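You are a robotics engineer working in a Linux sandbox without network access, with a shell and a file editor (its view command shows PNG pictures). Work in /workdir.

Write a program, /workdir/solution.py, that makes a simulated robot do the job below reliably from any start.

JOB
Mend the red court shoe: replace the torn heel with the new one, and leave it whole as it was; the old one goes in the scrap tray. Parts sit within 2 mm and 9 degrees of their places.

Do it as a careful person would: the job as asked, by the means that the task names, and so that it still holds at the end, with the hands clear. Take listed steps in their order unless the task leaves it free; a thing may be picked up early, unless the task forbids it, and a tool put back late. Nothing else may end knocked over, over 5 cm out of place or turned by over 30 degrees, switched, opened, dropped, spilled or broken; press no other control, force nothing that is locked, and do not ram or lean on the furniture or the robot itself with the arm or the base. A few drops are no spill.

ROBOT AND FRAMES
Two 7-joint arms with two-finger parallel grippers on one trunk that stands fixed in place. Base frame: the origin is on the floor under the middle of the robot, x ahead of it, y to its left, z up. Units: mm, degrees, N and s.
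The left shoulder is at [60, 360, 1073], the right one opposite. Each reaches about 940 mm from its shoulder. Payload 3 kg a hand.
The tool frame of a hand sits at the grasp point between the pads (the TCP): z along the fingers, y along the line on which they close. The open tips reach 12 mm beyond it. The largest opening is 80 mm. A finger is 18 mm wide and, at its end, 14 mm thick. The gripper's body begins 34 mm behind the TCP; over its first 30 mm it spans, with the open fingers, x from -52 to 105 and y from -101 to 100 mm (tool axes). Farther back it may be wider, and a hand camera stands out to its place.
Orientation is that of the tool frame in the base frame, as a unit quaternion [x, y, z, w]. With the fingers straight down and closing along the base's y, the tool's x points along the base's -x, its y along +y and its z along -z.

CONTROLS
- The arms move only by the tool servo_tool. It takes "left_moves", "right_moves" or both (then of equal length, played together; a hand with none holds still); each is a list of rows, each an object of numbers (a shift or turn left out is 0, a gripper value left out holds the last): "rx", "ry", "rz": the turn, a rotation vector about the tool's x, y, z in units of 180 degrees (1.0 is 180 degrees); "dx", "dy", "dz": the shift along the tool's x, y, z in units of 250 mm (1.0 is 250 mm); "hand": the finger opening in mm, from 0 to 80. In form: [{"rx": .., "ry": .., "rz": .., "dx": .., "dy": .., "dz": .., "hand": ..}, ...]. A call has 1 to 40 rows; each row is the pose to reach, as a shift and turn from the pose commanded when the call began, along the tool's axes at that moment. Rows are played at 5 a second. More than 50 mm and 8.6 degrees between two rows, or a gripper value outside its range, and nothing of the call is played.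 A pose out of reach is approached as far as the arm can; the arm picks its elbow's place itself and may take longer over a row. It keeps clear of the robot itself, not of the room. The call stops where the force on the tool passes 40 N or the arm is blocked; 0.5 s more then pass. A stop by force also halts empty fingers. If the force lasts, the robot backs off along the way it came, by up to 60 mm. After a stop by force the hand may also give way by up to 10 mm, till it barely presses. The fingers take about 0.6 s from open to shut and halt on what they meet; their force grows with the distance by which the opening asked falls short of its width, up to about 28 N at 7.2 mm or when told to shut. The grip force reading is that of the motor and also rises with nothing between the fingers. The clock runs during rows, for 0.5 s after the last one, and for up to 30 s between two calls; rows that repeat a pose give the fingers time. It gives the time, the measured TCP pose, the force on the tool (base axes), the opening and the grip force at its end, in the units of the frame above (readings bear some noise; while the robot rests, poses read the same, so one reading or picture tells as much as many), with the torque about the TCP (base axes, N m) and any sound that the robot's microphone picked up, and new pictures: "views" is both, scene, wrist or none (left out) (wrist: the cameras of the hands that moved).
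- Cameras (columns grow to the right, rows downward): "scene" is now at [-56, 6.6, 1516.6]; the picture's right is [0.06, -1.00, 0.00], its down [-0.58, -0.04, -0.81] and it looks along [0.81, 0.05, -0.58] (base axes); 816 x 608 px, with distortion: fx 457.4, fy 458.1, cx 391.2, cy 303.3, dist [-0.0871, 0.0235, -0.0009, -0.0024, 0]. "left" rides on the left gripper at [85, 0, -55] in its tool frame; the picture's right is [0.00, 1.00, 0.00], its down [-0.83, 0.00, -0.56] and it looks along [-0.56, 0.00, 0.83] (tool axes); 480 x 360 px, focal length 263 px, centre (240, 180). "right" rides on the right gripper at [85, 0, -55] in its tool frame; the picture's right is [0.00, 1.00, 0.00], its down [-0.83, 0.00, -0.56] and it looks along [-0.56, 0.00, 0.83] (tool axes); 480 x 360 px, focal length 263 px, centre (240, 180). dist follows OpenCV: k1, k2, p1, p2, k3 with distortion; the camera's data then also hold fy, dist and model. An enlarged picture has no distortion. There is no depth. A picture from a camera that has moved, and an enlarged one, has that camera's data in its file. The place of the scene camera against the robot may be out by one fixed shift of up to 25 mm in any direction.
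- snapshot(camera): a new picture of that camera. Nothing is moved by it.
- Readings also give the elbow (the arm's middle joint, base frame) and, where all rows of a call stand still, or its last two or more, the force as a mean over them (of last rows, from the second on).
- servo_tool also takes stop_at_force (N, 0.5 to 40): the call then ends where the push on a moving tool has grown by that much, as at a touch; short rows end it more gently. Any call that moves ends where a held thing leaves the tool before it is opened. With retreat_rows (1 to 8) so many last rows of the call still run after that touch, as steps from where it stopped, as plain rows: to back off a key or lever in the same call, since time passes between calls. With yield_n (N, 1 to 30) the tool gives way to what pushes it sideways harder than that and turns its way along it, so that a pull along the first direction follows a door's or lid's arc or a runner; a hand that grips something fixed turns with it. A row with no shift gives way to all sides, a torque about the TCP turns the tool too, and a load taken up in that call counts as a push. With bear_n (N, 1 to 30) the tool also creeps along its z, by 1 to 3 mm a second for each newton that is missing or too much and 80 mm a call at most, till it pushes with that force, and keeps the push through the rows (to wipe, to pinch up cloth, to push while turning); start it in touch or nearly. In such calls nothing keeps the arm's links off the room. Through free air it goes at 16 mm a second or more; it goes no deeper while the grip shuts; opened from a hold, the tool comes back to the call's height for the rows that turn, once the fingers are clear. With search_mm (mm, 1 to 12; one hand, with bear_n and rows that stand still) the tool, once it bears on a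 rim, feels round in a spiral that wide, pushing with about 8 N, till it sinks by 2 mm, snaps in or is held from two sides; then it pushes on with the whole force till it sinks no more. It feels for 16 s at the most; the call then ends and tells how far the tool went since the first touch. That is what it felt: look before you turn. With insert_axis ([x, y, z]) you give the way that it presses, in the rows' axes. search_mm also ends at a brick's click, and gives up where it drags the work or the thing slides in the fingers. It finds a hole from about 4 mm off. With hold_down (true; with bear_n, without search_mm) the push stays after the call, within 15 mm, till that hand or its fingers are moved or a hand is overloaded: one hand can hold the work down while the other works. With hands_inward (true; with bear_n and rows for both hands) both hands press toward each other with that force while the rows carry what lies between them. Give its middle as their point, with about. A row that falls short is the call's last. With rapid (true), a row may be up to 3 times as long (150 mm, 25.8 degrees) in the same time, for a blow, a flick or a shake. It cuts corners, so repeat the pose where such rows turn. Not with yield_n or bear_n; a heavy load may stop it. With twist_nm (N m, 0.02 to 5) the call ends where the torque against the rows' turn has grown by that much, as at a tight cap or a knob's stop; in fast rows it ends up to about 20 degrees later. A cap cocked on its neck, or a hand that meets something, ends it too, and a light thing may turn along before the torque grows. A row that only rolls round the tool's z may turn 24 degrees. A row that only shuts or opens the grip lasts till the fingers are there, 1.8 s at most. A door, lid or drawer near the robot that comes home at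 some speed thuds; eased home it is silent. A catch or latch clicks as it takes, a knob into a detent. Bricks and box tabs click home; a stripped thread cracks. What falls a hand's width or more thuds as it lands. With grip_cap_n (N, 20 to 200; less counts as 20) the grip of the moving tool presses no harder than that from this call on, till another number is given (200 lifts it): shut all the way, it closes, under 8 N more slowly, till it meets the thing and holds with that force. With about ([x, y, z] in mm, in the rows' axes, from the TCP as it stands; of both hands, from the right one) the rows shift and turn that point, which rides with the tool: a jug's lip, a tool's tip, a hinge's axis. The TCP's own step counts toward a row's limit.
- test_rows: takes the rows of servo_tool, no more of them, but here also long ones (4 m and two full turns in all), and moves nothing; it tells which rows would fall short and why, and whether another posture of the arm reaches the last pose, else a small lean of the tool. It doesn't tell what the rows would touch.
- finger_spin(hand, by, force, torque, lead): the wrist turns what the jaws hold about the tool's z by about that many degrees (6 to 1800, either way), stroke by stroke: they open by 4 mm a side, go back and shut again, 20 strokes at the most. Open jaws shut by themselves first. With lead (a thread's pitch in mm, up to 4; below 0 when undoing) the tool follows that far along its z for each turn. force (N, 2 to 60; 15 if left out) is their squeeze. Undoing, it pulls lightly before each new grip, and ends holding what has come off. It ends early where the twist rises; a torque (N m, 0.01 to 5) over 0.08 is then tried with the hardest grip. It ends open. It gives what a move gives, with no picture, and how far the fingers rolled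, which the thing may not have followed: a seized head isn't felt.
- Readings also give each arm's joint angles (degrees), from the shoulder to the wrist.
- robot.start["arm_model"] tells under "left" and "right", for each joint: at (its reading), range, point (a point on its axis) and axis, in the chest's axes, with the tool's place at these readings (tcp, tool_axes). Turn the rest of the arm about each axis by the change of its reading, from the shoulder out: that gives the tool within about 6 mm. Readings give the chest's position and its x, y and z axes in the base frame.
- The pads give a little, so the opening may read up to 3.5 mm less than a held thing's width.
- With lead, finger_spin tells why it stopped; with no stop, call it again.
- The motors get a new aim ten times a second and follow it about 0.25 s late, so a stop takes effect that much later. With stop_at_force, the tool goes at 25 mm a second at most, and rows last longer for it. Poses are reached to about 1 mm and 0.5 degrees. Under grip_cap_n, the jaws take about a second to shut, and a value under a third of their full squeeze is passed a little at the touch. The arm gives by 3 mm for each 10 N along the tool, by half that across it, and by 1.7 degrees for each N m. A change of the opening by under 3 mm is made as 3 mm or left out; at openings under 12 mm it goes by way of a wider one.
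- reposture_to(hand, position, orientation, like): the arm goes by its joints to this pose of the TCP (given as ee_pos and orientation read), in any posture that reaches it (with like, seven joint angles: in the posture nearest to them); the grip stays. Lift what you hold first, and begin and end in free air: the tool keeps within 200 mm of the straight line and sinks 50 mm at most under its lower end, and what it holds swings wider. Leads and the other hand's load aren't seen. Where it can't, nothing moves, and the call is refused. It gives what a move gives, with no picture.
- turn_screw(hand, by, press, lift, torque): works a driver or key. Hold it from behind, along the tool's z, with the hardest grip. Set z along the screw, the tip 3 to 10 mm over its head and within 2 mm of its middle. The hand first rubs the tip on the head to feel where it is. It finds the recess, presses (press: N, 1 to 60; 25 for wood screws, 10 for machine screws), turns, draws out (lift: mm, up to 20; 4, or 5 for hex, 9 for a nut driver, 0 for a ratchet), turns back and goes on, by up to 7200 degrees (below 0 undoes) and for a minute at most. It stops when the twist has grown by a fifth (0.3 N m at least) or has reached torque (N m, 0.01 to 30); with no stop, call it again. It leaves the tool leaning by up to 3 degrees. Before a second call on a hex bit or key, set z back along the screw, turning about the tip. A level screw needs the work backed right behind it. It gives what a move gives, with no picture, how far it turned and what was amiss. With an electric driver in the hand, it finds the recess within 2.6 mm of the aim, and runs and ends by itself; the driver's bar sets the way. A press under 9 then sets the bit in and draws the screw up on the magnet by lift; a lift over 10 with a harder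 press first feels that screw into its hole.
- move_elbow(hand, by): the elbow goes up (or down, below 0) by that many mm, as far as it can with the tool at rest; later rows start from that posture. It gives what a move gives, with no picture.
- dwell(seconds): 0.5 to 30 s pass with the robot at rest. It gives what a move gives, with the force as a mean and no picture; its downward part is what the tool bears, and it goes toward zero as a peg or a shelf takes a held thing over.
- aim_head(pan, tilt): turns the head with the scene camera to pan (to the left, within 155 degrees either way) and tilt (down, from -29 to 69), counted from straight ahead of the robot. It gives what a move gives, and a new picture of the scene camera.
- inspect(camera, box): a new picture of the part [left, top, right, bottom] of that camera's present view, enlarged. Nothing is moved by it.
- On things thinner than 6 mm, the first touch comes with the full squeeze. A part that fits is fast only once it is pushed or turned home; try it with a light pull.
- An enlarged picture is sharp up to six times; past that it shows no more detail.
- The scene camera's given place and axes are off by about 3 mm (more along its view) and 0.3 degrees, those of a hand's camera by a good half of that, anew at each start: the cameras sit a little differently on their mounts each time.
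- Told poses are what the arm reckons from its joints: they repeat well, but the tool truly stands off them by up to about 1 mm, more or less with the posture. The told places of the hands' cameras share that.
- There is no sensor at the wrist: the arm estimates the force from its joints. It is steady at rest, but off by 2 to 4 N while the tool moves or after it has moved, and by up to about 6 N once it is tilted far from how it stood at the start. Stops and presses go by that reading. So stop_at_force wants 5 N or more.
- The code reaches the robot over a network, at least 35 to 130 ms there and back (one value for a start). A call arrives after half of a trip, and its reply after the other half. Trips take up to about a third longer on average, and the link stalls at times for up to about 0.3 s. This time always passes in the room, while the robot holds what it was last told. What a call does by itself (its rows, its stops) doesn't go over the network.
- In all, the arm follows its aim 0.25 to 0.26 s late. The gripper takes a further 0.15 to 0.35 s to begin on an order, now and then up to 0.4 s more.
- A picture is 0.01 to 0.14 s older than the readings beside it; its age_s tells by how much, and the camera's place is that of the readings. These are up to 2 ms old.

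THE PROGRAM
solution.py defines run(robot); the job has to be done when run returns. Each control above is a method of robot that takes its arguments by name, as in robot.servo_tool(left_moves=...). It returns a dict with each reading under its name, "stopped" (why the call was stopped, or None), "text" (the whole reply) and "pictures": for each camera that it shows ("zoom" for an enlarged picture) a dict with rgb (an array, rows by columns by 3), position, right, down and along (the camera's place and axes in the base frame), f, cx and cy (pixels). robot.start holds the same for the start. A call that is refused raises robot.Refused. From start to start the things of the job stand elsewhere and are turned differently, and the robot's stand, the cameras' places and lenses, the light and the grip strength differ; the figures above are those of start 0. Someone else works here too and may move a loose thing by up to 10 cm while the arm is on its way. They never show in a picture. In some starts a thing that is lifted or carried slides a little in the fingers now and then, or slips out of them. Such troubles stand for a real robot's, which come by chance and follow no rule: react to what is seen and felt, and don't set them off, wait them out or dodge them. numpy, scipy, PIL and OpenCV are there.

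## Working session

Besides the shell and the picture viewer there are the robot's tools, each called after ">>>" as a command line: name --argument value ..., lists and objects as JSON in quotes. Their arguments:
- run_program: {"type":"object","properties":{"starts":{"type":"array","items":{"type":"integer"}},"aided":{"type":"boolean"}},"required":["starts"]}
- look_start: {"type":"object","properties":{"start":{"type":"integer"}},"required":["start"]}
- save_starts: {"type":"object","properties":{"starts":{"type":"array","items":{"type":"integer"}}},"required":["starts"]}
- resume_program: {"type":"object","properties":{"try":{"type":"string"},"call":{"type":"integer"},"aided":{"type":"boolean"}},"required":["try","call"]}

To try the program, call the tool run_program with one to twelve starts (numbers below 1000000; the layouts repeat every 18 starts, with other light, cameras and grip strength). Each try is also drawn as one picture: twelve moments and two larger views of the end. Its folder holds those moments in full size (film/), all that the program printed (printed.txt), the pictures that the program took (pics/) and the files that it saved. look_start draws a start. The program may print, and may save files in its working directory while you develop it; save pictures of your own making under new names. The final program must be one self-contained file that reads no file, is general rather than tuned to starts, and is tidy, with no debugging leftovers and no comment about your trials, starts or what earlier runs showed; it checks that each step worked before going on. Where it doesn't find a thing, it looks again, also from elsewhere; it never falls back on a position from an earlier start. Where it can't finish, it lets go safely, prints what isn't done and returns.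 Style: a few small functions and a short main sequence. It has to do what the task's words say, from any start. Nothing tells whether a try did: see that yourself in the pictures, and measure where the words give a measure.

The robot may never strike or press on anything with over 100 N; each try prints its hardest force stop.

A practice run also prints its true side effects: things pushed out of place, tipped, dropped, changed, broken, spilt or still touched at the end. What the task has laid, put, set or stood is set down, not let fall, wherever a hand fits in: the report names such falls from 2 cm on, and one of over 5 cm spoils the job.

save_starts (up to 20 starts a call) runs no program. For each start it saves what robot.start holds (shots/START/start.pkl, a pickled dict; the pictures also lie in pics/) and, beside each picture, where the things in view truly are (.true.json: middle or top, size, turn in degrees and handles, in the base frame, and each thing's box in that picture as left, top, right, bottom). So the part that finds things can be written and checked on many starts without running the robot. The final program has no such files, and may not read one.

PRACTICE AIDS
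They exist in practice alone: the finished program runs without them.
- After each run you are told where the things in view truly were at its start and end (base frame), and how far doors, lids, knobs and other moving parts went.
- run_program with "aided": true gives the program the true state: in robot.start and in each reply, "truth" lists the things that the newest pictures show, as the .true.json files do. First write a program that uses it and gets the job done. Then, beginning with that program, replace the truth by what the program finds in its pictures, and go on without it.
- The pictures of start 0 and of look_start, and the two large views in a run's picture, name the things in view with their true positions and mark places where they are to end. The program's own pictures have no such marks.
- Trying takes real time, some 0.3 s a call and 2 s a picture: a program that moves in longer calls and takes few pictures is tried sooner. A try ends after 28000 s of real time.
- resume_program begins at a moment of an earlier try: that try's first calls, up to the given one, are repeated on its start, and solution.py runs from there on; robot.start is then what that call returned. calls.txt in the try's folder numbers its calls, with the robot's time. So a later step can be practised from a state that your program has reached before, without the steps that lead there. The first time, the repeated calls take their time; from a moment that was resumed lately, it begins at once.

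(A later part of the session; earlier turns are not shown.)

```bash
cd /workdir; cat src/c_*.py
```

```text
# ---------------------------------------------------------------- arms

DOWN = frame(pitch=180)  # fingers straight down, the hand's camera on the -x side
FINGERTIP, CAMERA = 12.3, (85, 0, -55)
STRETCH, WRIST_HEIGHT, WRIST_OFFSET = 712, 207, 88  # shoulder to wrist; wrist behind and beside the TCP
HOVER = 45


def grip_at(point, turn=0, lean=12):
    """The tool's pose with the fingertips at the point, leaning towards its camera."""
    return frame(point, turn, -lean) @ DOWN @ frame((0, 0, -FINGERTIP))


def lean_of(grip):
    return np.degrees(np.arctan2(-grip[2, 0], -grip[2, 2]))


def lattice(low, high):
    return np.array(list(product(*(np.linspace(a, b, int((b - a) / 18) + 2) for a, b in zip(low, high)))))


HAND = np.concatenate([lattice((-32, -102, -100), (32, 102, -34)), lattice((-52, -30, -100), (-32, 30, -45)),
                       lattice((65, -22, -80), (105, 22, -35)), lattice((-52, -52, -280), (52, 52, -100))])
FINGERS = np.concatenate([lattice((-9, -40, -10), (9, 40, FINGERTIP)), lattice((-12, -55, -34), (12, 55, -20))])


class Arm:
    def __init__(self, robot, side):
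        self.robot, self.side = robot, side
        self.sign = 1 if side == "left" else -1
        self.shoulder = np.array([60, 360 * self.sign, 1073])
        self.rest = grip_at((450, 380 * self.sign, 1180))
        self.load = self.in_hand = None
        self.read(robot.start)
        self.first_pose, self.first_picture = self.pose, robot.start["pictures"][side]
        self.told_error = self.first_picture["position"] - carry(self.pose, CAMERA)
        self.mount_error = np.zeros(3)

    def read(self, reply):
        self.pose = frame(reply[self.side + "_ee_pos"])
        self.pose[:3, :3] = Rotation.from_quat(reply[self.side + "_orientation"]).as_matrix()
        self.width, self.joints = reply[self.side + "_grip_width"], reply[self.side + "_joint angles"]

    def call(self, control, **arguments):
        """Use a control that moves the arm, and check that the load is still held."""
        try:
            reply = getattr(self.robot, control)(**arguments)
        except self.robot.Refused as refusal:
            raise Setback(f"the {self.side} arm cannot follow its way: {refusal}") from None
        self.read(reply)
        if self.load and self.width < 3:
            lost = self.load
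            self.let_go()
            raise Setback(f"the {lost.name} slipped out of the {self.side} hand")
        return reply

    def wrist_turn(self, pose):
        """The hand's yaw at the middle of the wrist's range, and the pose's yaw counted from there."""
        out = pose[:3, 3] - self.shoulder
        middle = np.degrees(np.arctan2(out[1], out[0])) - 45 * self.sign
        return middle, (yaw_of(pose @ DOWN) - middle + 180) % 360 - 180

    def stretch_left(self, pose):
        x, y, z = (self.shoulder - pose[:3, 3]) @ pose[:3, :3]
        return STRETCH - np.hypot(np.hypot(x, y) - WRIST_OFFSET, z + WRIST_HEIGHT)

    def spare_reach(self, pose):
        return min(self.stretch_left(pose), 158 - abs(self.wrist_turn(pose)[1]))

    def drawn_in(self, pose, margin=0):
        """The pose, shifted towards the shoulder till the margin is left to the arm's stretch."""
        way = self.shoulder - carry(pose, (0, 0, -WRIST_HEIGHT))
        return shifted(pose, max(0, margin - self.stretch_left(pose)) * way / norm(way))

    def line(self, start, end, step):
        """Poses from start to end, turning the way round that the wrist can go."""
        ends = []
        for pose in start, end:
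            _, pitch, roll = Rotation.from_matrix((pose @ DOWN)[:3, :3]).as_euler("ZYX", degrees=True)
            ends.append(np.r_[pose[:3, 3], sum(self.wrist_turn(pose)), pitch, roll])
        way = np.abs(ends[1] - ends[0])
        count = int(max(norm(way[:3]) / step, way[3:].sum() / 7)) + 1
        return [self.drawn_in(frame(at[:3], *at[3:]) @ DOWN) for at in np.linspace(*ends, count + 1)[1:]]

    def play(self, poses, opening=None, **options):
        """Play the poses as rows; tell whether the robot stopped on the way."""
        for first in range(0, len(poses), 36):
            rows = []
            for pose in poses[first:first + 36]:
                step = inv(self.pose) @ pose
                values = np.r_[step[:3, 3] / 250, Rotation.from_matrix(step[:3, :3]).as_rotvec() / np.pi]
                rows.append(dict(zip(("dx", "dy", "dz", "rx", "ry", "rz"), values.tolist())))
                if opening is not None:
                    rows[-1]["hand"] = opening
            if self.call("servo_tool", **{self.side + "_moves": rows + rows[-1:]}, **options)["stopped"]:
                return True
        return False

    def move(self, *goals, step=30, opening=None):
        """Go through free air."""
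        poses = [pose for start, end in zip((self.pose,) + goals, goals) for pose in self.line(start, end, step)]
        if self.play(poses, opening) or not near(self.pose, poses[-1], 8, 5):
            if self.joints[3] < 30:
                self.bend_elbow()
            raise Setback(f"the {self.side} arm did not reach its goal")

    def bend_elbow(self):
        """Free an arm whose elbow has gone past straight."""
        goal = self.drawn_in(lifted(self.pose, 20), 12)
        self.call("reposture_to", hand=self.side, position=goal[:3, 3].tolist(),
                  orientation=Rotation.from_matrix(goal[:3, :3]).as_quat().tolist(),
                  like=[*self.joints[:3], 55, *self.joints[4:]])

    def rise(self, height, step=10):
        """Shift the aim straight up or down, also against a load."""
        if self.play(self.line(self.pose, lifted(self.pose, height), step)):
            raise Setback(f"the {self.side} arm was stopped")

    def feel(self, goal, force=6, step=2):
        """Go slowly towards the goal; tell whether something was met."""
        return self.play(self.line(self.pose, goal, step), stop_at_force=force)

    def fingers(self, opening):
        self.play([self.pose] * 4, opening)

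    def let_go(self):
        part, self.load = self.load, None
        self.fingers(max(2 * part.width, self.width + 16))
        self.rise(HOVER, 15)

    def aim_for(self, goal):
        """The tool's pose that brings the held part to the goal."""
        return goal @ inv(self.in_hand)

    def look(self, point, size):
        """An enlarged picture from the hand's camera."""
        camera = dict(self.first_picture, position=carry(self.pose, CAMERA))
        for axis in "right", "down", "along":
            camera[axis] = (self.pose @ inv(self.first_pose))[:3, :3] @ camera[axis]
        picture = enlarge(self.robot, self.side, camera, point, size)
        picture["position"] -= self.told_error + self.pose[:3, :3] @ self.mount_error
        return picture

    def look_past(self, point, size):
        """The same, with the fingers and their load marked as hiding the view."""
        picture = self.look(point, size)
        for side in -1, 1:
            y = side * (self.width / 2 + 7.5)
            hide(picture, self.pose, np.r_[oblong(21, 17, FINGERTIP, y=y), oblong(24, 32, -34, y=y + 7.5 * side)])
        if self.load:
            hide(picture, self.pose @ self.in_hand, 1.06 * self.load.corners)
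        return picture

    def calibrate(self):
        """Measure where the hand's camera sits from its view of the open fingers."""
        self.move(self.rest, opening=80)
        picture = self.look(self.pose[:3, 3], PADS.size)
        seen, share = refine(PADS, self.pose, [picture], (3, 3, 3, 0.01, 0.01, 0.01), 7, self.pose)
        if share > 0.5:
            self.mount_error = carry(inv(self.pose), seen[:3, 3])
```

```bash
cd /workdir; cat src/d_*.py
```

```text
# ---------------------------------------------------------------- the workplace

LEAST_ROOM, AMPLE_ROOM = 4, 14


class Workplace:
    """The two arms, and what is known of the things on the bench."""

    def __init__(self, robot):
        self.robot = robot
        self.arms = self.left, self.right = Arm(robot, "left"), Arm(robot, "right")
        self.scene_error = np.zeros(3)
        self.places = {}
        self.unconfirmed = []
        self.handled = None

    @property
    def seat(self):
        return self.places[STAND]

    @property
    def bench(self):
        return self.seat[2, 3] - SEAT_HEIGHT

    def on_bench(self, along, before):
        return carry(self.seat, (along, before, -SEAT_HEIGHT))

    def holder(self):
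        return next((arm for arm in self.arms if arm.load), None)

    def clearance(self, points):
        """How far the points are from the things on the bench, other than the part being handled."""
        least = np.inf
        for shape, place in self.places.items():
            for pose, low, high in shape.boxes if shape is not self.handled else ():
                local = carry(inv(place @ pose), points)
                out = np.maximum(low - local, local - high)
                least = min(least, (norm(np.maximum(out, 0), axis=1) + np.minimum(out.max(1), 0)).min())
        return least

    def room(self, arm, pose, fingers=True):
        """The margin that an arm has at a pose, against obstacles and the end of its reach."""
        hand = carry(pose, HAND)
        room = min(arm.spare_reach(pose) + 4, arm.spare_reach(lifted(pose, 60)) + 8, hand[:, 2].min() - self.bench)
        if room < -20:
            return room
        return min(room, self.clearance(hand), self.clearance(carry(pose, FINGERS)) + 6 if fingers else np.inf)

    def raised(self, pose):
        """The pose, lifted as far as the hand needs to be clear."""
        while self.clearance(carry(pose, np.r_[HAND, FINGERS])) < LEAST_ROOM:
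            pose = lifted(pose, 15)
        return pose

    def travel(self, arm, goal, opening=None):
        """Go to the goal over the lowest level that is clear."""
        points = np.r_[HAND, FINGERS, carry(arm.in_hand, arm.load.corners) if arm.load else FINGERS]
        lowest = min(arm.pose[2, 3], goal[2, 3])
        for level in np.arange(lowest, max(lowest + 1, self.seat[2, 3] + 120), 10):
            start, end = (lifted(pose, max(0, level - pose[2, 3])) for pose in (arm.pose, goal))
            way = [carry(pose, points) for pose in [start] + arm.line(start, end, 20)]
            gaps = [min(self.clearance(there), there[:, 2].min() - self.bench) for there in way]
            if min(gaps) >= np.clip(min(gaps[0], gaps[-1]), LEAST_ROOM, AMPLE_ROOM):
                break
        arm.move(start, end, goal, opening=opening)

    def withdraw(self, but=None):
        for arm in self.arms:
            if arm is not but and not near(arm.pose, arm.rest, 10, 10):
                self.travel(arm, arm.rest)

    def overview(self, point, size):
        """Turn the head to the point and enlarge what lies around it."""
        x, y, z = point - self.robot.start["pictures"]["scene"]["position"]
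        reply = self.robot.aim_head(pan=np.degrees(np.arctan2(y, x)), tilt=np.degrees(np.arctan2(-z, np.hypot(x, y))))
        picture = enlarge(self.robot, "scene", reply["pictures"]["scene"], point, size)
        picture["position"] -= self.scene_error
        return picture

    def views(self):
        """Pictures of the bench, first from the head and then from the hands, each with the stretch it shows."""
        self.withdraw()
        for along, size in (100, 280), (-60, 170), (160, 170), (380, 200):
            yield self.overview(self.on_bench(along, 70), size), along, size
        for arm, along in (self.right, -100), (self.right, 60), (self.left, 220), (self.left, 380):
            self.withdraw(but=arm)
            self.travel(arm, grip_at(self.on_bench(along, 150) + (0, 0, 280)))
            yield arm.look_past(self.on_bench(along, 60), 150), along, 100

    def guesses(self, shape, points, turns=ALL_ROUND):
        """The ways in which a thing may lie over the points of the bench, grouped by the side it rests on."""
        return [[shape.resting(frame(yaw=turn, pitch=tilt) @ frame(yaw=roll), np.r_[point[:2], self.bench + height])
                 for point, turn in product(points, turns)]
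                for tilt, height in shape.rests for roll in ((0, 90, 180, 270) if tilt % 180 else (0,))]

    def hide_known(self, picture):
        """Mask the things whose places are known, and the finds that no close look has borne out."""
        for shape, pose in self.unconfirmed:
            hide(picture, pose, shape.corners)
        for shape, place in self.places.items():
            for pose, low, high in shape.boxes if shape is not LEAFLET else ():
                hide(picture, place @ pose, list(product(*zip(low, high))))

    def survey(self, *shapes):
        """Look for things on the bench till all are seen well."""
        merits, found = {shape: 0.7 * shape.least_merit for shape in shapes}, {}
        for picture, along, size in self.views():
            self.hide_known(picture)
            tiles = [self.on_bench(along + x, 55) for x in np.arange(-1, 1.1, 1 if size < 250 else 0.67) * size]
            for shape in shapes:
                pose, merit = match(shape, [picture], self.guesses(shape, tiles), 100)
                if merit > merits[shape]:
                    found[shape], merits[shape] = pose, merit
            shapes = [shape for shape in shapes if merits[shape] < 1.5 * shape.least_merit]
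            if not shapes:
                break
        self.places.update(found)
        self.unconfirmed += found.items()

    def place_of(self, shape):
        if shape not in self.places:
            self.survey(shape)
        if shape not in self.places:
            raise Trouble(f"the {shape.name} is not to be seen")
        return self.places[shape]

    def measure(self, arm, shape, groups, hover, radius):
        """A thing's pose from two close looks, the second from the hover pose; None if it is not there."""
        self.withdraw(but=arm)
        asides = [self.raised(lifted(hover, 20) @ frame((0, side, 0))) for side in (50, -50)]
        pictures = []
        for pose in max(asides, key=lambda aside: 9 * min(arm.spare_reach(aside), 0) - aside[2, 3]), self.raised(hover):
            self.travel(arm, pose)
            pictures.append(arm.look_past(carry(groups[0][0], shape.middle), shape.size + radius))
        pose, merit = match(shape, pictures, groups, radius)
        return pose if merit > shape.least_merit else None

    def locate(self, arm, shape, hover):
        """Measure how a thing lies now; if it has gone, forget its place."""
        was = self.places[shape]
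        groups = [[was]] + self.guesses(shape, [carry(was, shape.middle)], range(0, 360, 10))
        self.places[shape] = self.measure(arm, shape, groups, hover, 30)
        if self.places[shape] is None:
            del self.places[shape]
            raise Setback(f"the {shape.name} is not where it was")
        self.unconfirmed = []
        return self.places[shape]
```

```bash
cd /workdir; cat src/e_*.py
```

```text
# ---------------------------------------------------------------- handling

LEANS = 12, 21, -10, -30, -50
NUDGES = sorted(product((0, 1.7, -1.7, 3.4, -3.4), (0, 1.5, -1.5)), key=lambda by: np.hypot(by[0], 1.5 * by[1]))[:11]
SOLE_PRESS = frame((100, -4, 4), 180, roll=40) @ grip_at((0, 0, 0), lean=10)


def grip_on(part, pose, turn=0, lean=12):
    """A grip on the part's handle, in the part's frame, as deep as what lies under it allows."""
    heading = yaw_of(pose, 2 if 8 < tilt_of(pose) < 172 else 0)
    grasp = grip_at(part.held_at(pose), heading + turn, lean) @ frame((0, 0, 8))
    floor = (HEAD if part is TIP else part).lowest(pose) + 1
    return inv(pose) @ lifted(grasp, max(0, floor - carry(grasp, FINGERS)[:, 2].min()))


def askew(grip):
    """Zero for fingers that close square to the part's sides."""
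    return 1 - np.abs(grip[:2, 1]).max()


def across(grip, low, high):
    """Whether the fingers close across the part's axis, with a lean against it between low and high."""
    return abs(grip[2, 1]) < 0.15 and low < lean_of(grip) < high


def close_on(arm, part, pose, grip):
    """Come down around a part and close the fingers on it."""
    grasp = pose @ grip
    arm.move(lifted(grasp, 22), opening=2 * part.width)
    arm.feel(grasp)
    if near(arm.pose, grasp, 3):
        arm.fingers(0)
        if 0.55 < arm.width / part.width < 1.6:
            off_middle = carry(inv(arm.pose), grasp[:3, 3])[1]
            arm.load, arm.in_hand = part, shifted(inv(arm.pose) @ pose, (0, -off_middle, 0))
            return
        arm.fingers(2 * part.width)
    arm.rise(HOVER)
    raise Setback(f"the fingers did not get hold of the {part.name}")


def placings(arm, points, leans):
    """The poses in which the held part can be put on the points, with the hand at these leans."""
    return [arm.load.resting(grip_at((0, 0, 0), turn, lean) @ arm.in_hand, point)
            for point, turn, lean in product(points, ALL_ROUND, leans)]


def best_goal(work, arm, goals, merit=lambda goal: 0):
    """The goal for the held part that is best by the room for the hand, its merit and its nearness."""
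    worths = []
    for goal in goals:
        aim = arm.aim_for(goal)
        room = min(work.room(arm, aim), AMPLE_ROOM)
        worths.append(room + merit(goal) - sum(apart(arm.pose, aim)) / 150 if room > 0 else -np.inf)
    if max(worths, default=-np.inf) == -np.inf:
        raise Trouble(f"there is no room to put the {arm.load.name} down")
    return goals[np.argmax(worths)]


def set_down(work, arm, goal):
    """Carry the held part to the goal, lower it till it stands, and let it go."""
    work.travel(arm, lifted(arm.aim_for(goal), 30))
    work.places[arm.load] = goal
    if not arm.feel(lifted(arm.aim_for(goal), -15)):
        raise Setback(f"nothing bears the {arm.load.name}")
    arm.let_go()


def put_aside(work, arm, leans, **merit):
    """Set the held part down on a free spot of the bench."""
    others = [(carry(pose, shape.middle), shape.size) for shape, pose in work.places.items()
              if shape not in (STAND, LEAFLET, arm.load)]
    spots = [work.on_bench(along, 120) for along in range(-20, 300, 30)] + [work.on_bench(320, 70)]
    spots = [spot for spot in spots if all(norm(spot - middle) > size + 45 for middle, size in others)]
    set_down(work, arm, best_goal(work, arm, placings(arm, spots, leans), **merit))


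def fetch(work, part, suits):
    """Lift a part off the bench with an arm and grip that suit, and give the arm.

    Where none of these has room, the part is put on a better spot instead.
    """
    def room(option, pose):
        return min(work.room(option[0], pose @ option[1]), AMPLE_ROOM)

    def worth(option):
        return room(option, was) - 40 * askew(option[1]) - abs(lean_of(was @ option[1]) - 12) / 20

    work.handled, was = part, work.place_of(part)
    options = [(arm, grip_on(part, was, turn, lean)) for arm, turn, lean in product(work.arms[::-1], ALL_ROUND, LEANS)]
    wanted = [option for option in options if suits(*option)]
    direct = [option for option in wanted if room(option, was) >= LEAST_ROOM]
    arm, grip = max(direct or [option for option in options if abs(option[1][2, 1]) < 0.27], key=worth)
    pose = work.locate(arm, part, lifted(was @ grip, HOVER))
    if not near(pose, was, 10, 10):
        raise Setback(f"the {part.name} lies otherwise than it seemed")
    if not wanted or room((arm, grip), pose) < 0:
        raise Trouble(f"there is no room for a hand at the {part.name}")
    close_on(arm, part, pose, grip)
    arm.rise(HOVER + 20, 8)
    if direct:
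        return arm
    put_aside(work, arm, [lean_of(arm.pose)], merit=lambda goal: 2 * max(room(option, goal) for option in wanted))
    raise Setback(f"the {part.name} is hard to get at")


def stand_up(work, part):
    """Turn a fallen part as far towards upright as the hand can lean, so that it tips over that way."""
    most = max(80, tilt_of(work.places[part]) - 45)
    arm = fetch(work, part, lambda arm, grip: across(grip, -100, most))
    put_aside(work, arm, range(-50, 40, 11), merit=lambda goal: -max(tilt_of(goal), 10))
    raise Setback(f"the {part.name} had to be turned up first")


def insert(work, arm, goal, depth, force=5):
    """Feel the held part onto or into its counterpart till it sinks in, and let it go."""
    part, work.places[arm.load] = arm.load, goal
    for nudge in NUDGES:
        aim = shifted(arm.aim_for(goal), frame(yaw=yaw_of(arm.pose))[:3, :2] @ nudge)
        arm.move(lifted(aim, depth + 14), lifted(aim, depth + 8), step=8)
        if arm.feel(lifted(aim, -10), force, 1.3) and arm.pose[2, 3] - aim[2, 3] < 8.3:
            return arm.let_go()
        arm.move(lifted(aim, depth + 14), step=8)
    put_aside(work, arm, [lean_of(arm.pose)])
    raise Setback(f"the {part.name} does not go into its place")


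def fetch_for_seat(work, part):
    """Take an upright part squarely, so that the hand has room at the shoe; give the arm and the seat as it sees it."""
    arm = work.holder() or fetch(work, part, lambda arm, grip: askew(grip) < 0.01 and across(grip, 10, 23)
                                 and work.room(arm, work.seat @ grip, fingers=False) >= 2 * LEAST_ROOM)
    hover = lifted(arm.aim_for(work.seat), 50 - part.corners[:, 2].min())
    bore = work.measure(arm, BORE, [[work.seat]], hover, 7)
    if bore is None:
        raise Setback("the post is not to be seen")
    return arm, shifted(work.seat, np.r_[(bore - work.seat)[:2, 3], 0])


def is_home(work, pose):
    return abs(pose[2, 3] - work.seat[2, 3]) < 2.5 and near(pose, work.seat, 6, 8)


def is_on_shoe(work, part):
    return not work.holder() and part in work.places and near(work.places[part], work.seat, 15)


def look_at_tip(work, radius=6):
    """The pose of the tip on the shoe, home or not."""
    work.places.pop(TIP, None)
    hover = lifted(work.seat @ grip_at((0, 0, 0)), HOVER + 10)
    tip = work.measure(work.right, HEAD, [[work.seat], [lifted(work.seat, 6)]], hover, radius)
    if tip is None:
        raise Setback("the heel tip is not on the shoe")
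    work.places[TIP] = tip
    return tip


def press_tip(work, tip):
    """Press on the tip's head with closed fingers."""
    right, press = work.right, tip @ grip_at((7, 0, HEAD_HEIGHT))
    right.move(lifted(press, 20), opening=0)
    right.fingers(0)
    right.feel(lifted(press, -30), 24, 1.3)
    right.move(lifted(press, HOVER), step=8)
    right.fingers(2 * TIP.width)


# ---------------------------------------------------------------- the job

def find_stand(work):
    """find the shoe's stand"""
    for arm in work.arms:
        arm.calibrate()
    for side in 0, 300, -300:
        picture = work.overview(np.array([700, side, BENCH + 50]), 300)
        guesses = [frame((x, side + y, BENCH + SEAT_HEIGHT), yaw)
                   for x, y, yaw in product((600, 800), (-200, 0, 200), range(0, 360, 10))]
        seat, merit = match(STAND, [picture], [guesses], 100)
        if merit > 0.2:
            work.places = {STAND: seat, TORN: seat}
            work.hide_known(picture)
            guesses = [seat @ frame((along, -80, -SEAT_HEIGHT), yaw)
                       for along, yaw in product(range(0, 250, 50), (-4, 0, 4))]
            work.places[LEAFLET] = match(LEAFLET, [picture], [guesses], 36)[0]
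            return work.survey(BLOCK, TRAY, HEEL)
    raise Trouble("the stand is not to be seen")


def find_seat(work):
    """find the shoe's heel"""
    seat = look_at_tip(work, 45)
    work.scene_error = (work.seat - seat)[:3, 3]
    work.places = {shape: shifted(pose, -work.scene_error) for shape, pose in work.places.items()}
    work.places.update({STAND: seat, TORN: seat, TIP: seat})


def pull_tip(work):
    """pull the tip out of the heel"""
    if not is_on_shoe(work, TIP):
        return
    left, right, work.handled = *work.arms, TIP
    tip, press = look_at_tip(work), work.seat @ SOLE_PRESS
    work.travel(left, lifted(press, 50), opening=0)
    left.move(lifted(press, 15))
    try:
        if not left.feel(lifted(press, -15)):
            raise Setback("the left hand did not meet the sole")
        left.rise(-12, 2)
        close_on(right, TIP, tip, grip_on(TIP, tip))
        right.rise(30, 2)
    finally:
        left.rise(60)
        work.withdraw(but=right)


def park_tip(work):
    """park the tip in the drilled block"""
    right = work.right
    if not right.load:
        if tilt_of(work.place_of(TIP)) > 65:
            stand_up(work, TIP)
        fetch(work, TIP, lambda arm, grip: arm is right and across(grip, -45, 23))
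    block = work.place_of(BLOCK)
    goal = best_goal(work, right, [frame(block[:3, 3], turn) for turn in ALL_ROUND])
    block = work.locate(right, BLOCK, lifted(right.aim_for(goal), HOVER))
    insert(work, right, frame(block[:3, 3], yaw_of(goal)), PIN_LENGTH)


def scrap_torn_heel(work):
    """put the torn heel into the scrap tray"""
    right = work.right
    work.place_of(TRAY)
    if is_on_shoe(work, TORN):
        work.handled, grip = TORN, grip_on(TORN, work.seat)
        work.travel(right, lifted(work.seat @ grip, HOVER))
        close_on(right, TORN, work.places.pop(TORN), grip)
        work.places[TORN] = work.seat
        right.rise(HEEL_HEIGHT + 20, 6)
    elif not right.load:
        fetch(work, TORN, lambda arm, grip: arm is right and across(grip, -100, 100))
    goal = best_goal(work, right, placings(right, [carry(work.places[TRAY], (0, 0, 4 - TRAY_HEIGHT))], [12]))
    tray = work.locate(right, TRAY, lifted(right.aim_for(goal), HOVER + 40))
    set_down(work, right, TORN.resting(goal, carry(tray, (0, 0, 4 - TRAY_HEIGHT))))
    if any(np.abs(carry(inv(tray) @ work.locate(right, TORN, right.pose), TORN.middle)) > (60, 35, 20)):
        raise Setback("the torn heel is not in the tray")


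def fit_new_heel(work):
    """put the new heel over the post"""
    if not work.holder() and tilt_of(work.place_of(HEEL)) > 8:
        stand_up(work, HEEL)
    arm, seat = fetch_for_seat(work, HEEL)
    insert(work, arm, seat, HEEL_HEIGHT)
    if not is_home(work, work.locate(arm, HEEL, arm.pose)):
        raise Setback("the new heel is not down on the sole")


def fit_tip(work):
    """click the tip into the new heel"""
    if not is_on_shoe(work, TIP):
        if not work.holder() and tilt_of(work.place_of(TIP)) > 20:
            park_tip(work)
        insert(work, *fetch_for_seat(work, TIP), PIN_LENGTH, force=8)
    press_tip(work, look_at_tip(work))
    if not is_home(work, look_at_tip(work)):
        raise Setback("the heel tip is not home")


def clear_away(work):
    """take the hands away"""
    if work.holder():
        put_aside(work, work.holder(), LEANS)
    work.withdraw()


def attempt(work, step):
    """Repeat a step till it ends without a setback; tell whether it did."""
    for _ in range(20):
        try:
            step(work)
            return True
        except Trouble as trouble:
            print(f"Trying to {step.__doc__}: {trouble}.")
            if not isinstance(trouble, Setback):
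                break
    return False


def run(robot):
    work = Workplace(robot)
    steps = [find_stand, find_seat, pull_tip, park_tip, scrap_torn_heel, fit_new_heel, fit_tip]
    for step in list(steps):
        if attempt(work, step):
            steps.remove(step)
        elif step is not scrap_torn_heel or work.holder() or is_on_shoe(work, TORN):
            break
    if not attempt(work, clear_away):
        steps.append(clear_away)
    print("Not done: " + "; ".join(step.__doc__ for step in steps) + "." if steps else "The shoe is mended.")
```

```bash
cd /workdir; cat dev/wrap.py dev/drop.py dev/mk.sh dev/build.sh dev/show.sh dev/sum.py; ls runs | tail -20
```

```text
# ================= development wrapper (not part of the solution)
import pickle, sys, time, traceback
np.set_printoptions(suppress=True, precision=1, linewidth=220)
_LOG = open("log.txt", "w", buffering=1); _print = print
def print(*a, **k): _print(*a, file=_LOG)
_D = dict(n=0, truth={}, calls=0, log=[], t=0)
_ALIAS = {"heel tip": "small heel tip", "heel tip's head": "small heel tip"}

class _Proxy:
    def __init__(s, robot):
        s._r = robot; s.Refused = robot.Refused; s.start = dict(robot.start)
        s._note(robot.start)
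        pics = dict(s.start.get("pictures") or {})
        for c in ("scene", "left", "right"):
            if c not in pics: pics[c] = robot.snapshot(camera=c)["pictures"][c]
        s.start["pictures"] = pics
    def _note(s, r):
        t = r.get("truth") or []
        if isinstance(t, dict): t = t.get("things", [])
        for o in t:
            if "centre" in o:
                was = _D["truth"].get(o["name"])
                if was and norm(np.subtract(was["centre"], o["centre"])) > 8 and not any(a.load and _ALIAS.get(a.load.name, a.load.name) == o["name"] for a in _D.get("arms", ())):
                    print(f"   MOVED {o['name']} @{was['call']} {was['centre']} y{was['yaw']} -> @{_D['calls']} {o['centre']} y{o['yaw']} t{o['tilt']}")
                _D["truth"][o["name"]] = dict(o, call=_D["calls"])
    def __getattr__(s, name):
        f = getattr(s._r, name)
        def call(**kw):
            r = f(**kw); _D["calls"] += 1; s._note(r); _D["t"] = r.get("time", _D["t"])
            if name == "servo_tool":
                side = "left" if "left_moves" in kw else "right"; rows = kw[side + "_moves"]
                ex = [l for l in r["text"].split("\n") if not l.startswith(("left", "right", "time", "chest", "head pan", "stop"))]
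                if "stop_at_force" in kw or r["stopped"] or ex or "hand" in rows[0] or VERBOSE:
                    print(f"   #{_D['calls']} t{r['time']:.0f} {side[0]} n{len(rows)}", "g%s" % kw.get("stop_at_force", ""), np.array(r[side + "_ee_pos"]), "F", np.array(r[side + "_contact_force"]),
                          "w", r[side + "_grip_width"], (r["stopped"] or "")[:70], ex or "")
            for arm in _D.get("arms", ()):
                o = arm.load and _D["truth"].get(_ALIAS.get(arm.load.name, arm.load.name))
                if o and o["call"] == _D["calls"]:
                    H = arm.pose.copy()
                    if arm.side + "_ee_pos" in r: H = frame(r[arm.side + "_ee_pos"]); H[:3, :3] = Rotation.from_quat(r[arm.side + "_orientation"]).as_matrix()
                    v = np.r_[carry(inv(H), o["centre"]), o["tilt"], (o["yaw"] - yaw_of(H @ DOWN) + 180) % 360 - 180]
                    if norm(v - _D.get("held", 0)) > 1.6: print(f"   #{_D['calls']} t{_D['t']:.0f} HELD {arm.load.name} {v} hand z {H[2,3]:.0f}"); _D["held"] = v
            return r
        return call
VERBOSE = False

def _tr(shape):
    o = _D["truth"].get(_ALIAS.get(shape.name, shape.name))
    return f"truth@{o['call']} {np.array(o['centre'])} y{o['yaw']:.0f} t{o['tilt']:.0f}" if o else ""
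def _show(p):
    return f"{p[:3,3]} ypr {Rotation.from_matrix(p[:3,:3]).as_euler('ZYX', degrees=True)}"
def _slim(p): return {k: v for k, v in p.items() if k != "planes"}
def _draw(shape, pose, pic):
    im = np.ascontiguousarray(pic["rgb"]).copy(); im[pic["hidden"] > 0, 2] = 160
    pts = outline(shape, pose, pic, pic["hidden"], shape.grain / 2)[0]
    for u in project(pic, carry(pose, pts)) if len(pts) else (): cv2.circle(im, tuple(np.round(u * 16).astype(int)), 14, (0, 255, 0), -1, shift=4)
    _D["n"] += 1; cv2.putText(im, f"{_D['n']} {shape.name}", (4, 16), 0, .55, (255, 255, 0), 1)
    cv2.imwrite(f"fit{_D['n']:02d}.jpg", im[..., ::-1]); return _D["n"]
_match, _refine = match, refine
_IN = [0]
def _name(shape): return [k for k, v in globals().items() if v is shape][0]
def match(shape, pictures, groups, radius):
    _IN[0] = 1; t0 = time.process_time(); p, m = _match(shape, pictures, groups, radius); _IN[0] = 0
    _D["log"].append(("match", _name(shape), [_slim(q) for q in pictures], groups, radius, p, m, dict(_D["truth"])))
    print(f" match {shape.name} r{radius} merit {m:.2f} {time.process_time() - t0:.0f}s", _show(p), "mid", carry(p, shape.middle), _tr(shape), [_draw(shape, p, q) for q in pictures]); return p, m
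def refine(shape, pose, pictures, slack, reach, axes):
    p, sh = _refine(shape, pose, pictures, slack, reach, axes)
    if not _IN[0]:
        _D["log"].append(("refine", _name(shape), [_slim(q) for q in pictures], pose, slack, reach, axes, p, sh, dict(_D["truth"])))
        print(f" refine {shape.name} share {sh:.2f}", f"in tool {(inv(axes) @ pose)[:3,3]} -> {(inv(axes) @ p)[:3,3]} rot", np.degrees(Rotation.from_matrix((inv(axes) @ p @ inv(pose) @ axes)[:3, :3]).as_rotvec()), [_draw(shape, p, q) for q in pictures])
    return p, sh
def _traced(f):
    def g(*a, **k):
        print(f"== {f.__name__} #{_D['calls']} t{_D['t']:.0f}", *([a[0].side, "turn", round(yaw_of(a[3] @ DOWN)), "lean", round(lean_of(a[3])), "world", round(yaw_of(a[2] @ a[3] @ DOWN)), round(lean_of(a[2] @ a[3]))] if f.__name__ == "close_on" else [_show(a[2])] if f.__name__ == "set_down" else []))
        try: r = f(*a, **k)
        except Trouble as e:
            if not hasattr(e, "_seen"): e._seen = 1; print("   !!", type(e).__name__, e)
            raise
        return r
    g.__name__, g.__doc__ = f.__name__, f.__doc__
    return g
for _n in "find_stand find_seat pull_tip park_tip scrap_torn_heel fit_new_heel fit_tip insert close_on set_down stand_up turn_over".split():
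    if _n in globals(): globals()[_n] = _traced(globals()[_n])
_init = Workplace.__init__
def _init2(self, robot): _init(self, robot); _D["arms"] = self.left, self.right; _D["work"] = self
Workplace.__init__ = _init2
_run = run
def run(robot):
    P = _Proxy(robot)
    try: (globals().get("_custom") or _run)(P)
    except SystemExit: pass
    except Exception as e: traceback.print_exc(file=_LOG); _print("EXC", repr(e))
    finally:
        pickle.dump(_D["log"], open("log.pkl", "wb"))
        print("calls", _D["calls"], "time", _D["t"])

import random
_MODES = "@MODES@"
_play = Arm.play
def _pick(arm):
    if "mode" not in _D:
        _D["rnd"] = rnd = random.Random(int(1e3 * norm(arm.first_pose[:3, 3])) + 1); _D["todo"] = sorted(_MODES); _D["mode"] = None; _D["left"] = 0
    if _D["left"] <= 0 and _D["todo"] and (_D["mode"] is None or not arm.load):
        _D["mode"] = _D["todo"].pop(0); _D["left"] = _D["rnd"].uniform(*{"A": (150, 330), "B": (120, 330), "C": (40, 300), "D": (20, 130)}[_D["mode"]])
        print("MODE", _D["mode"], _D["left"])
    fitted = HEEL in _D["work"].places and near(_D["work"].places[HEEL], _D["work"].seat, 15) if STAND in _D["work"].places else False
    return {"A": arm.load is TIP and not fitted, "B": arm.load is TORN, "C": arm.load is HEEL, "D": arm.load is TIP and fitted}[_D["mode"]]
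def _play2(self, poses, opening=None, **options):
    if _pick(self) and _D["left"] > 0 and not options:
        last = self.pose
        for i, p in enumerate(poses):
            _D["left"] -= norm((p - last)[:3, 3]); last = p
            if _D["left"] <= 0:
                _play(self, poses[:i + 1]); print("   DROP at", _show(self.pose @ DOWN))
                _play(self, [self.pose] * 3, min(80, self.width + 14)); _play(self, [self.pose] * 4, 0)
                return False
    return _play(self, poses, opening, **options)
Arm.play = _play2
_attempt = attempt
def attempt(work, step):
    ok = _attempt(work, step)
    if "@STOP@" == step.__name__: print("The shoe is mended." if ok else "FAILED"); raise SystemExit
    return ok
#!/bin/bash
sed -e "s/@MODES@/$1/" -e "s/@STOP@/$2/" /workdir/dev/drop.py > /tmp/drop.py; /workdir/dev/build.sh dev /tmp/drop.py
#!/bin/bash
cd /workdir
cat src/[a-z]_*.py > solution.py
[ "$1" = dev ] && cat dev/wrap.py >> solution.py
[ -n "$2" ] && cat "$2" >> solution.py
python3 -m py_compile solution.py && wc -l solution.py
#!/bin/bash
# show.sh RUN FROM_PATTERN N
sed -n "/$2/,\$p" /workdir/runs/$1/log.txt | grep -v '^Trying\| n[235] g \|^  File' | sed -e 's/stopped in row.*force on.*/STOP/' -e 's/F \[.*\] w/w/' -e 's/  */ /g' -e 's/\[ /[/g' | cut -c1-170 | head -${3:-50}
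import sys,glob,re
for d in sorted(glob.glob(f'runs/{sys.argv[1]}_*'),key=lambda s:int(s.split('start')[1])):
    L=open(d+'/log.txt').read().split('\n'); out=[]; step=''
    for l in L:
        if l.startswith('== ') and l.split()[1] not in('close_on','insert','set_down'): step=l.split()[1][:9]
        if '!!' in l:
            t=f"{step}:{re.sub('(Setback|the) ','',l.strip()[3:])[:40]}"
            if out and out[-1].rstrip('+')==t: out[-1]+='+'
            else: out.append(t)
        if 'MOVED' in l:
            t='MV '+l.split()[2]+' '+re.sub(r'\.0','',l.split('->')[1].split(' ',2)[2])
            if out and out[-1].startswith('MV'): out[-1]=t
            else: out.append(t)
        if l.startswith('MODE'): out.append(l[5:6])
        if 'Traceback' in l: out.append('TRACEBACK')
    print(d.split('start')[1], 'OK ' if 'mended' in L[-3] else 'BAD', L[-2].split()[-1], 'picks',sum('== close_on' in l for l in L),'pokes',sum((' g5 ' in l or ' g8 ' in l) and 'stopped' in l for l in L),'snap',sum('snap' in l for l in L),'|',' ; '.join(out)[:int(sys.argv[2]) if len(sys.argv)>2 else 500])
033_start58
033_start59
033_start60
033_start61
033_start62
033_start63
033_start64
033_start65
033_start66
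033_start67
033_start68
033_start69
034_start0
034_start1
034_start2
034_start3
034_start4
034_start5
034_start6
034_start9
```

```bash
cd /workdir; python3 dev/sum.py 034 200
```

```text
0 BAD 249.4 picks 4 pokes 1 snap 0 | B ; scrap_tor:torn heel slipped out of right hand ; scrap_tor:fingers did not get hold of torn heel ; MV tray [713, -233, 864] y-91 t0 ; scrap_tor:fingers did not get hold of torn heel ; scrap_tor:tor
1 OK  139.1 picks 4 pokes 1 snap 0 | B ; scrap_tor:torn heel slipped out of right hand ; scrap_tor:fingers did not get hold of torn heel
2 BAD 146.8 picks 3 pokes 1 snap 0 | B ; scrap_tor:torn heel slipped out of right hand ; scrap_tor:fingers did not get hold of torn heel ; scrap_tor:torn heel lies otherwise than it seemed ; scrap_tor:Trouble there is no room for a hand 
3 OK  171.1 picks 4 pokes 1 snap 0 | B ; scrap_tor:torn heel slipped out of right hand ; scrap_tor:fingers did not get hold of torn heel ; scrap_tor:torn heel lies otherwise than it seemed
4 BAD 480.6 picks 4 pokes 1 snap 0 | B ; scrap_tor:torn heel slipped out of right hand ; scrap_tor:fingers did not get hold of torn heel ; scrap_tor:torn heel lies otherwise than it seemed++ ; MV heel [678, -276, 873] y-2 t107 ; scrap_to
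5 BAD 196.9 picks 3 pokes 1 snap 0 | B ; scrap_tor:torn heel slipped out of right hand ; scrap_tor:fingers did not get hold of torn heel ; scrap_tor:torn heel is not where it was ; scrap_tor:Trouble torn heel is not to be seen
6 OK  175.0 picks 4 pokes 1 snap 0 | B ; scrap_tor:torn heel slipped out of right hand ; scrap_tor:fingers did not get hold of torn heel ; scrap_tor:torn heel lies otherwise than it seemed
9 OK  149.0 picks 4 pokes 1 snap 0 | B ; scrap_tor:torn heel slipped out of right hand ; scrap_tor:fingers did not get hold of torn heel ; MV heel [606, -119, 877] y89 t0 ; scrap_tor:torn heel lies otherwise than it seemed
```

```bash
cd /workdir; for s in 0 1 3; do echo "#### $s"; dev/show.sh 034_start$s 'scrap_torn' 60; done
```

```text
#### 0
== scrap_torn_heel #34 t66
== close_on #35 t70 right turn 0 lean 12 world 89 12
 #37 t74 r n13 g6 [761.8 -127.1 1003.7] w 79.9 
 #39 t80 HELD torn heel [2.9 -0.1 18.8 0. 0.6] hand z 1070
 DROP at [648.5 -233.1 1001.6] ypr [89.8 -12.2 0.2]
 #41 t84 r n4 g [648.4 -233.1 1001.6] w 45.2 
 #41 t84 HELD torn heel [38.5 -75. 123. 107. 27.2] hand z 1002
 !! Setback the torn heel slipped out of the right hand
== scrap_torn_heel #44 t90
== close_on #45 t92 right turn 0 lean 12 world 89 12
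 #47 t96 r n13 g6 [761.4 -126.9 1004.1] w 79.9 
 !! Setback the fingers did not get hold of the torn heel
== scrap_torn_heel #50 t103
 match torn heel r100 merit 0.21 2s [765. -240.7 862.8] ypr [-88.9 1.8 -115.1] mid [744.2 -242.1 872.5] truth@53 [723. -245. 873.] y117 t107 [14]
 match torn heel r100 merit 0.24 1s [707. -259.6 862.8] ypr [118. -2.7 -111.1] mid [725.8 -249.2 871.1] truth@55 [723. -245. 873.] y117 t107 [15]
 match torn heel r100 merit 0.08 1s [690.7 -38.8 862.8] ypr [-79.7 13.2 -110.7] mid [670. -45.1 870.5] truth@57 [723. -245. 873.] y117 t107 [16]
 match torn heel r100 merit 0.02 1s [688.3 28.4 862.8] ypr [126.6 -9.7 107.9] mid [671. 15. 869.9] truth@59 [723. -245. 873.] y117 t107 [17]
 match torn heel r100 merit 0.25 1s [705.5 -255.3 862.8] ypr [116.8 -8. -108.3] mid [725.1 -245.7 870. ] truth@61 [723. -245. 873.] y117 t107 [18]
 match torn heel r100 merit 0.15 1s [737. -253.8 896.4] ypr [33.4 0. -0. ] mid [737.6 -253.4 873.4] truth@63 [723. -245. 873.] y117 t107 [19]
 match torn heel r100 merit 0.11 1s [702. -39.2 862.8] ypr [130.1 -43.5 122.2] mid [692.2 -57.8 872.2] truth@66 [723. -245. 873.] y117 t107 [20]
 match torn heel r100 merit 0.11 1s [648.3 342.9 862.8] ypr [-179. -2.8 -113.9] mid [647.7 363.9 872.1] truth@68 [723. -245. 873.] y117 t107 [21]
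 match torn heel r30 merit 0.34 0s [702.4 -255.7 866. ] ypr [116.2 -7.6 -106.4] mid [722.3 -246.1 872.5] truth@74 [723. -245. 873.] y117 t107 [22, 23]
== close_on #74 t151 right turn 98 lean 78 world -156 -28
 #76 t156 r n12 g6 [729.7 -241. 903.3] w 79.9 
 MOVED torn heel @76 [723.0, -245.0, 873.0] y117.0 -> @77 [750.0, -247.0, 873.0] y121.0 t107
 MOVED scrap tray @76 [701.0, -228.0, 864.0] y-93.0 -> @77 [713.0, -233.0, 864.0] y-91.0 t0
 !! Setback the fingers did not get hold of the torn heel
== scrap_torn_heel #79 t162
 match torn heel r30 merit 0.30 0s [746.3 -213.5 861.3] ypr [-73.5 71.5 -170.9] mid [749. -235.4 867.8] truth@83 [750. -247. 873.] y121 t107 [24, 25]
 !! Setback the torn heel lies otherwise than it seemed
== scrap_torn_heel #83 t166
 match torn heel r30 merit 0.41 0s [731.7 -255.6 864.4] ypr [-120.2 -66.2 149.2] mid [750.8 -246.2 873. ] truth@87 [750. -247. 873.] y121 t107 [26, 27]
 !! Setback the torn heel lies otherwise than it seemed
== scrap_torn_heel #87 t174
 match torn heel r30 merit 0.00 0s [731.7 -255.6 864.4] ypr [-120.2 -66.2 149.2] mid [750.8 -246.2 873. ] truth@91 [750. -247. 873.] y121 t107 [28, 29]
 !! Setback the torn heel is not where it was
== scrap_torn_heel #91 t182
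 match torn heel r100 merit 0.27 2s [736.4 -264.9 862.8] ypr [120.8 -8.8 -105.4] mid [755.6 -253.7 868.9] truth@95 [750. -247. 873.] y121 t107 [30]
 match torn heel r100 merit 0.30 1s [735.9 -262.5 862.8] ypr [120. -8.7 -106.8] mid [755.1 -251.7 869.4] truth@97 [750. -247. 873.] y121 t107 [31]
 match torn heel r30 merit 0.16 0s [773.3 -266.1 861.4] ypr [48.9 -5.1 111.2] mid [757.1 -252. 869.7] truth@102 [750. -247. 873.] y121 t107 [32, 33]
 !! Setback the torn heel is not where it was
== scrap_torn_heel #102 t210
 match torn heel r100 merit 0.10 2s [700.1 -83.3 862.4] ypr [18.6 -52.6 -171.3] mid [684.5 -92.2 876.8] truth@106 [750. -247. 873.] y121 t107 [34]
 match torn heel r100 merit 0.06 1s [671.4 -239.1 862.8] ypr [-160.4 -8.1 -127.5] mid [666.5 -221.4 876.8] truth@108 [750. -247. 873.] y121 t107 [35]
 match torn heel r100 merit 0.09 1s [690.4 -39. 862.8] ypr [-80. 12.6 -111. ] mid [669.7 -45.2 870.7] truth@110 [750. -247. 873.] y121 t107 [36]
 match torn heel r100 merit 0.04 1s [653.4 321.5 862.8] ypr [161. -7.8 103.7] mid [646.1 300.3 868.3] truth@112 [750. -247. 873.] y121 t107 [37]
 match torn heel r100 merit 0.07 1s [711.7 -206.4 896.4] ypr [-88.6 -0. 0. ] mid [711.7 -207.1 873.4] truth@114 [750. -247. 873.] y121 t107 [38]
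 match torn heel r100 merit 0.10 1s [728.8 -213.1 862.8] ypr [84. -12. 108.3] mid [707. -211.6 870. ] truth@116 [750. -247. 873.] y121 t107 [39]
 match torn heel r100 merit 0.12 1s [811.8 87.8 862.8] ypr [69.8 6.3 113. ] mid [792.5 96.7 871.6] truth@119 [750. -247. 873.] y121 t107 [40]
 match torn heel r100 merit 0.12 1s [639. 384.3 862.8] ypr [-155.3 -38.7 125.2] mid [653.9 370.4 873.6] truth@121 [750. -247. 873.] y121 t107 [41]
 !! Trouble the torn heel is not to be seen
FAILED
calls 121 time 249.4
#### 1
== scrap_torn_heel #34 t64
== close_on #35 t68 right turn 0 lean 12 world 90 12
 #37 t72 r n12 g6 [761.5 -28.6 1003.3] w 79.8 
 #39 t77 HELD torn heel [1.5 -0.2 19.3 0. -0.1] hand z 1069
 DROP at [692.4 -122.4 1055. ] ypr [90.1 -11.8 -0.2]
 #41 t81 r n4 g [692.4 -122. 1055.1] w 44.8 
 #41 t81 HELD torn heel [46.4 -25.1 172.3 0. -72.1] hand z 1055
 !! Setback the torn heel slipped out of the right hand
== scrap_torn_heel #44 t87
== close_on #45 t89 right turn 0 lean 12 world 90 12
 #47 t93 r n13 g6 [761.9 -27.6 1003.2] w 80.2 
 !! Setback the fingers did not get hold of the torn heel
== scrap_torn_heel #50 t100
 match torn heel r100 merit 0.36 2s [719.9 -139.6 895.7] ypr [25.7 -0. 0. ] mid [720.5 -139.2 872.7] truth@53 [718. -132. 877.] y18 t0 [14]
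 match torn heel r30 merit 0.50 1s [716.6 -132.2 899.1] ypr [19.7 -0. 0. ] mid [717.3 -132. 876.1] truth@57 [718. -132. 877.] y18 t0 [15, 16]
== close_on #57 t114 right turn 75 lean 12 world 95 12
 #59 t118 r n12 g6 [719.8 -130.5 896.1] w 79.4 
 #61 t123 HELD torn heel [5.2 -0.6 18.5 0. -76.7] hand z 961
 match scrap tray r30 merit 0.45 0s [731.1 -136.4 876.5] ypr [3.5 -0. -0. ] mid [731.1 -136.4 862.5] truth@65 [731. -135. 864.] y-87 t0 [17, 18]
== set_down #65 t126 [730.5 -136.5 898.7] ypr [14.9 0.4 -0.1]
 #67 t132 r n24 g6 [734.4 -135.6 896.3] w 33.1 STOP
 match torn heel r30 merit 0.51 0s [733.7 -137. 899.2] ypr [15.4 -0. -0. ] mid [734.4 -136.8 876.2] truth@73 [734. -136. 877.] y14 t0 [19, 20]
The shoe is mended.
calls 73 time 139.1
#### 3
== scrap_torn_heel #34 t65
== close_on #35 t69 right turn 0 lean 12 world 90 12
 #37 t73 r n12 g6 [710.1 -26.4 1003.7] w 79.6 
 #39 t78 HELD torn heel [3.7 -0. 18.6 1. 0.1] hand z 1070
 #40 t80 HELD torn heel [5.6 0. 23. 1. 0. ] hand z 1056
 DROP at [641.1 -119.2 1055.7] ypr [90. -11.8 0.2]
 #41 t82 r n4 g [641. -119. 1055.7] w 43.2 ['heard: thud']
 #41 t82 HELD torn heel [44.3 -11.8 173.3 0. 2. ] hand z 1056
 !! Setback the torn heel slipped out of the right hand
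== scrap_torn_heel #44 t88
== close_on #45 t90 right turn 0 lean 12 world 90 12
 #47 t94 r n12 g6 [711. -26.6 1003.8] w 79.6 
 !! Setback the fingers did not get hold of the torn heel
== scrap_torn_heel #50 t100
 match torn heel r100 merit 0.19 2s [691.4 -139.6 862.2] ypr [103.7 0.3 106.3] mid [669.8 -144.1 868.7] truth@53 [652. -127. 877.] y92 t0 [14]
 match torn heel r100 merit 0.13 1s [656.5 -130.5 895.8] ypr [-79.7 0. 0. ] mid [656.7 -131.2 872.8] truth@55 [652. -127. 877.] y92 t0 [15]
 match torn heel r100 merit 0.09 1s [638.6 44.6 863.2] ypr [-150.3 67.4 165.4] mid [623.3 29.3 871.1] truth@57 [652. -127. 877.] y92 t0 [16]
 match torn heel r100 merit 0.08 1s [738.8 266.7 862.2] ypr [85.9 5.1 109.4] mid [717.2 269.6 869.8] truth@59 [652. -127. 877.] y92 t0 [17]
 match torn heel r100 merit 0.26 1s [653.9 -130.1 895.8] ypr [174. -0. 0.] mid [653.1 -130. 872.8] truth@61 [652. -127. 877.] y92 t0 [18]
 match torn heel r100 merit 0.18 1s [646.9 -166.5 863.2] ypr [81.3 65.8 171.5] mid [646.7 -145.2 871.9] truth@63 [652. -127. 877.] y92 t0 [19]
 match torn heel r100 merit 0.11 1s [653.4 48.9 863.2] ypr [138.3 64.9 -163.9] mid [642.5 67.2 872. ] truth@66 [652. -127. 877.] y92 t0 [20]
 match torn heel r100 merit 0.09 1s [602.8 443.9 862.2] ypr [-174.9 -13.9 -114.5] mid [602.5 464.9 871.7] truth@68 [652. -127. 877.] y92 t0 [21]
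 match torn heel r30 merit 0.46 0s [652.5 -126.9 899.1] ypr [94.5 -0. 0. ] mid [652.4 -126.2 876.1] truth@73 [652. -127. 877.] y92 t0 [22, 23]
 !! Setback the torn heel lies otherwise than it seemed
== scrap_torn_heel #73 t142
 match torn heel r30 merit 0.49 0s [652.1 -126.8 899. ] ypr [95.4 0. 0. ] mid [652. -126.1 876. ] truth@77 [652. -127. 877.] y92 t0 [24, 25]
== close_on #77 t146 right turn 0 lean 12 world 95 12
 #79 t151 r n13 g6 [651.3 -127. 895.4] w 79.6 
 #81 t156 HELD torn heel [3.7 0.3 17.2 0. -3.1] hand z 961
 match scrap tray r30 merit 0.53 0s [678.3 -135.1 877.3] ypr [-178.9 -0. 0. ] mid [678.3 -135.1 863.3] truth@85 [679. -135. 864.] y-89 t0 [26, 27]
== set_down #85 t159 [678.3 -136. 899.5] ypr [90.2 -0.3 -0.1]
 #86 t160 HELD torn heel [4.2 0.1 22.6 3. -3. ] hand z 926
 #87 t164 r n24 g6 [677.3 -136. 900.9] w 29.2 STOP
 match torn heel r30 merit 0.55 0s [676.2 -135.5 899.9] ypr [85.4 -0.3 -0.1] mid [676.3 -134.7 876.9] truth@93 [677. -135. 877.] y87 t0 [28, 29]
The shoe is mended.
calls 93 time 171.1
```

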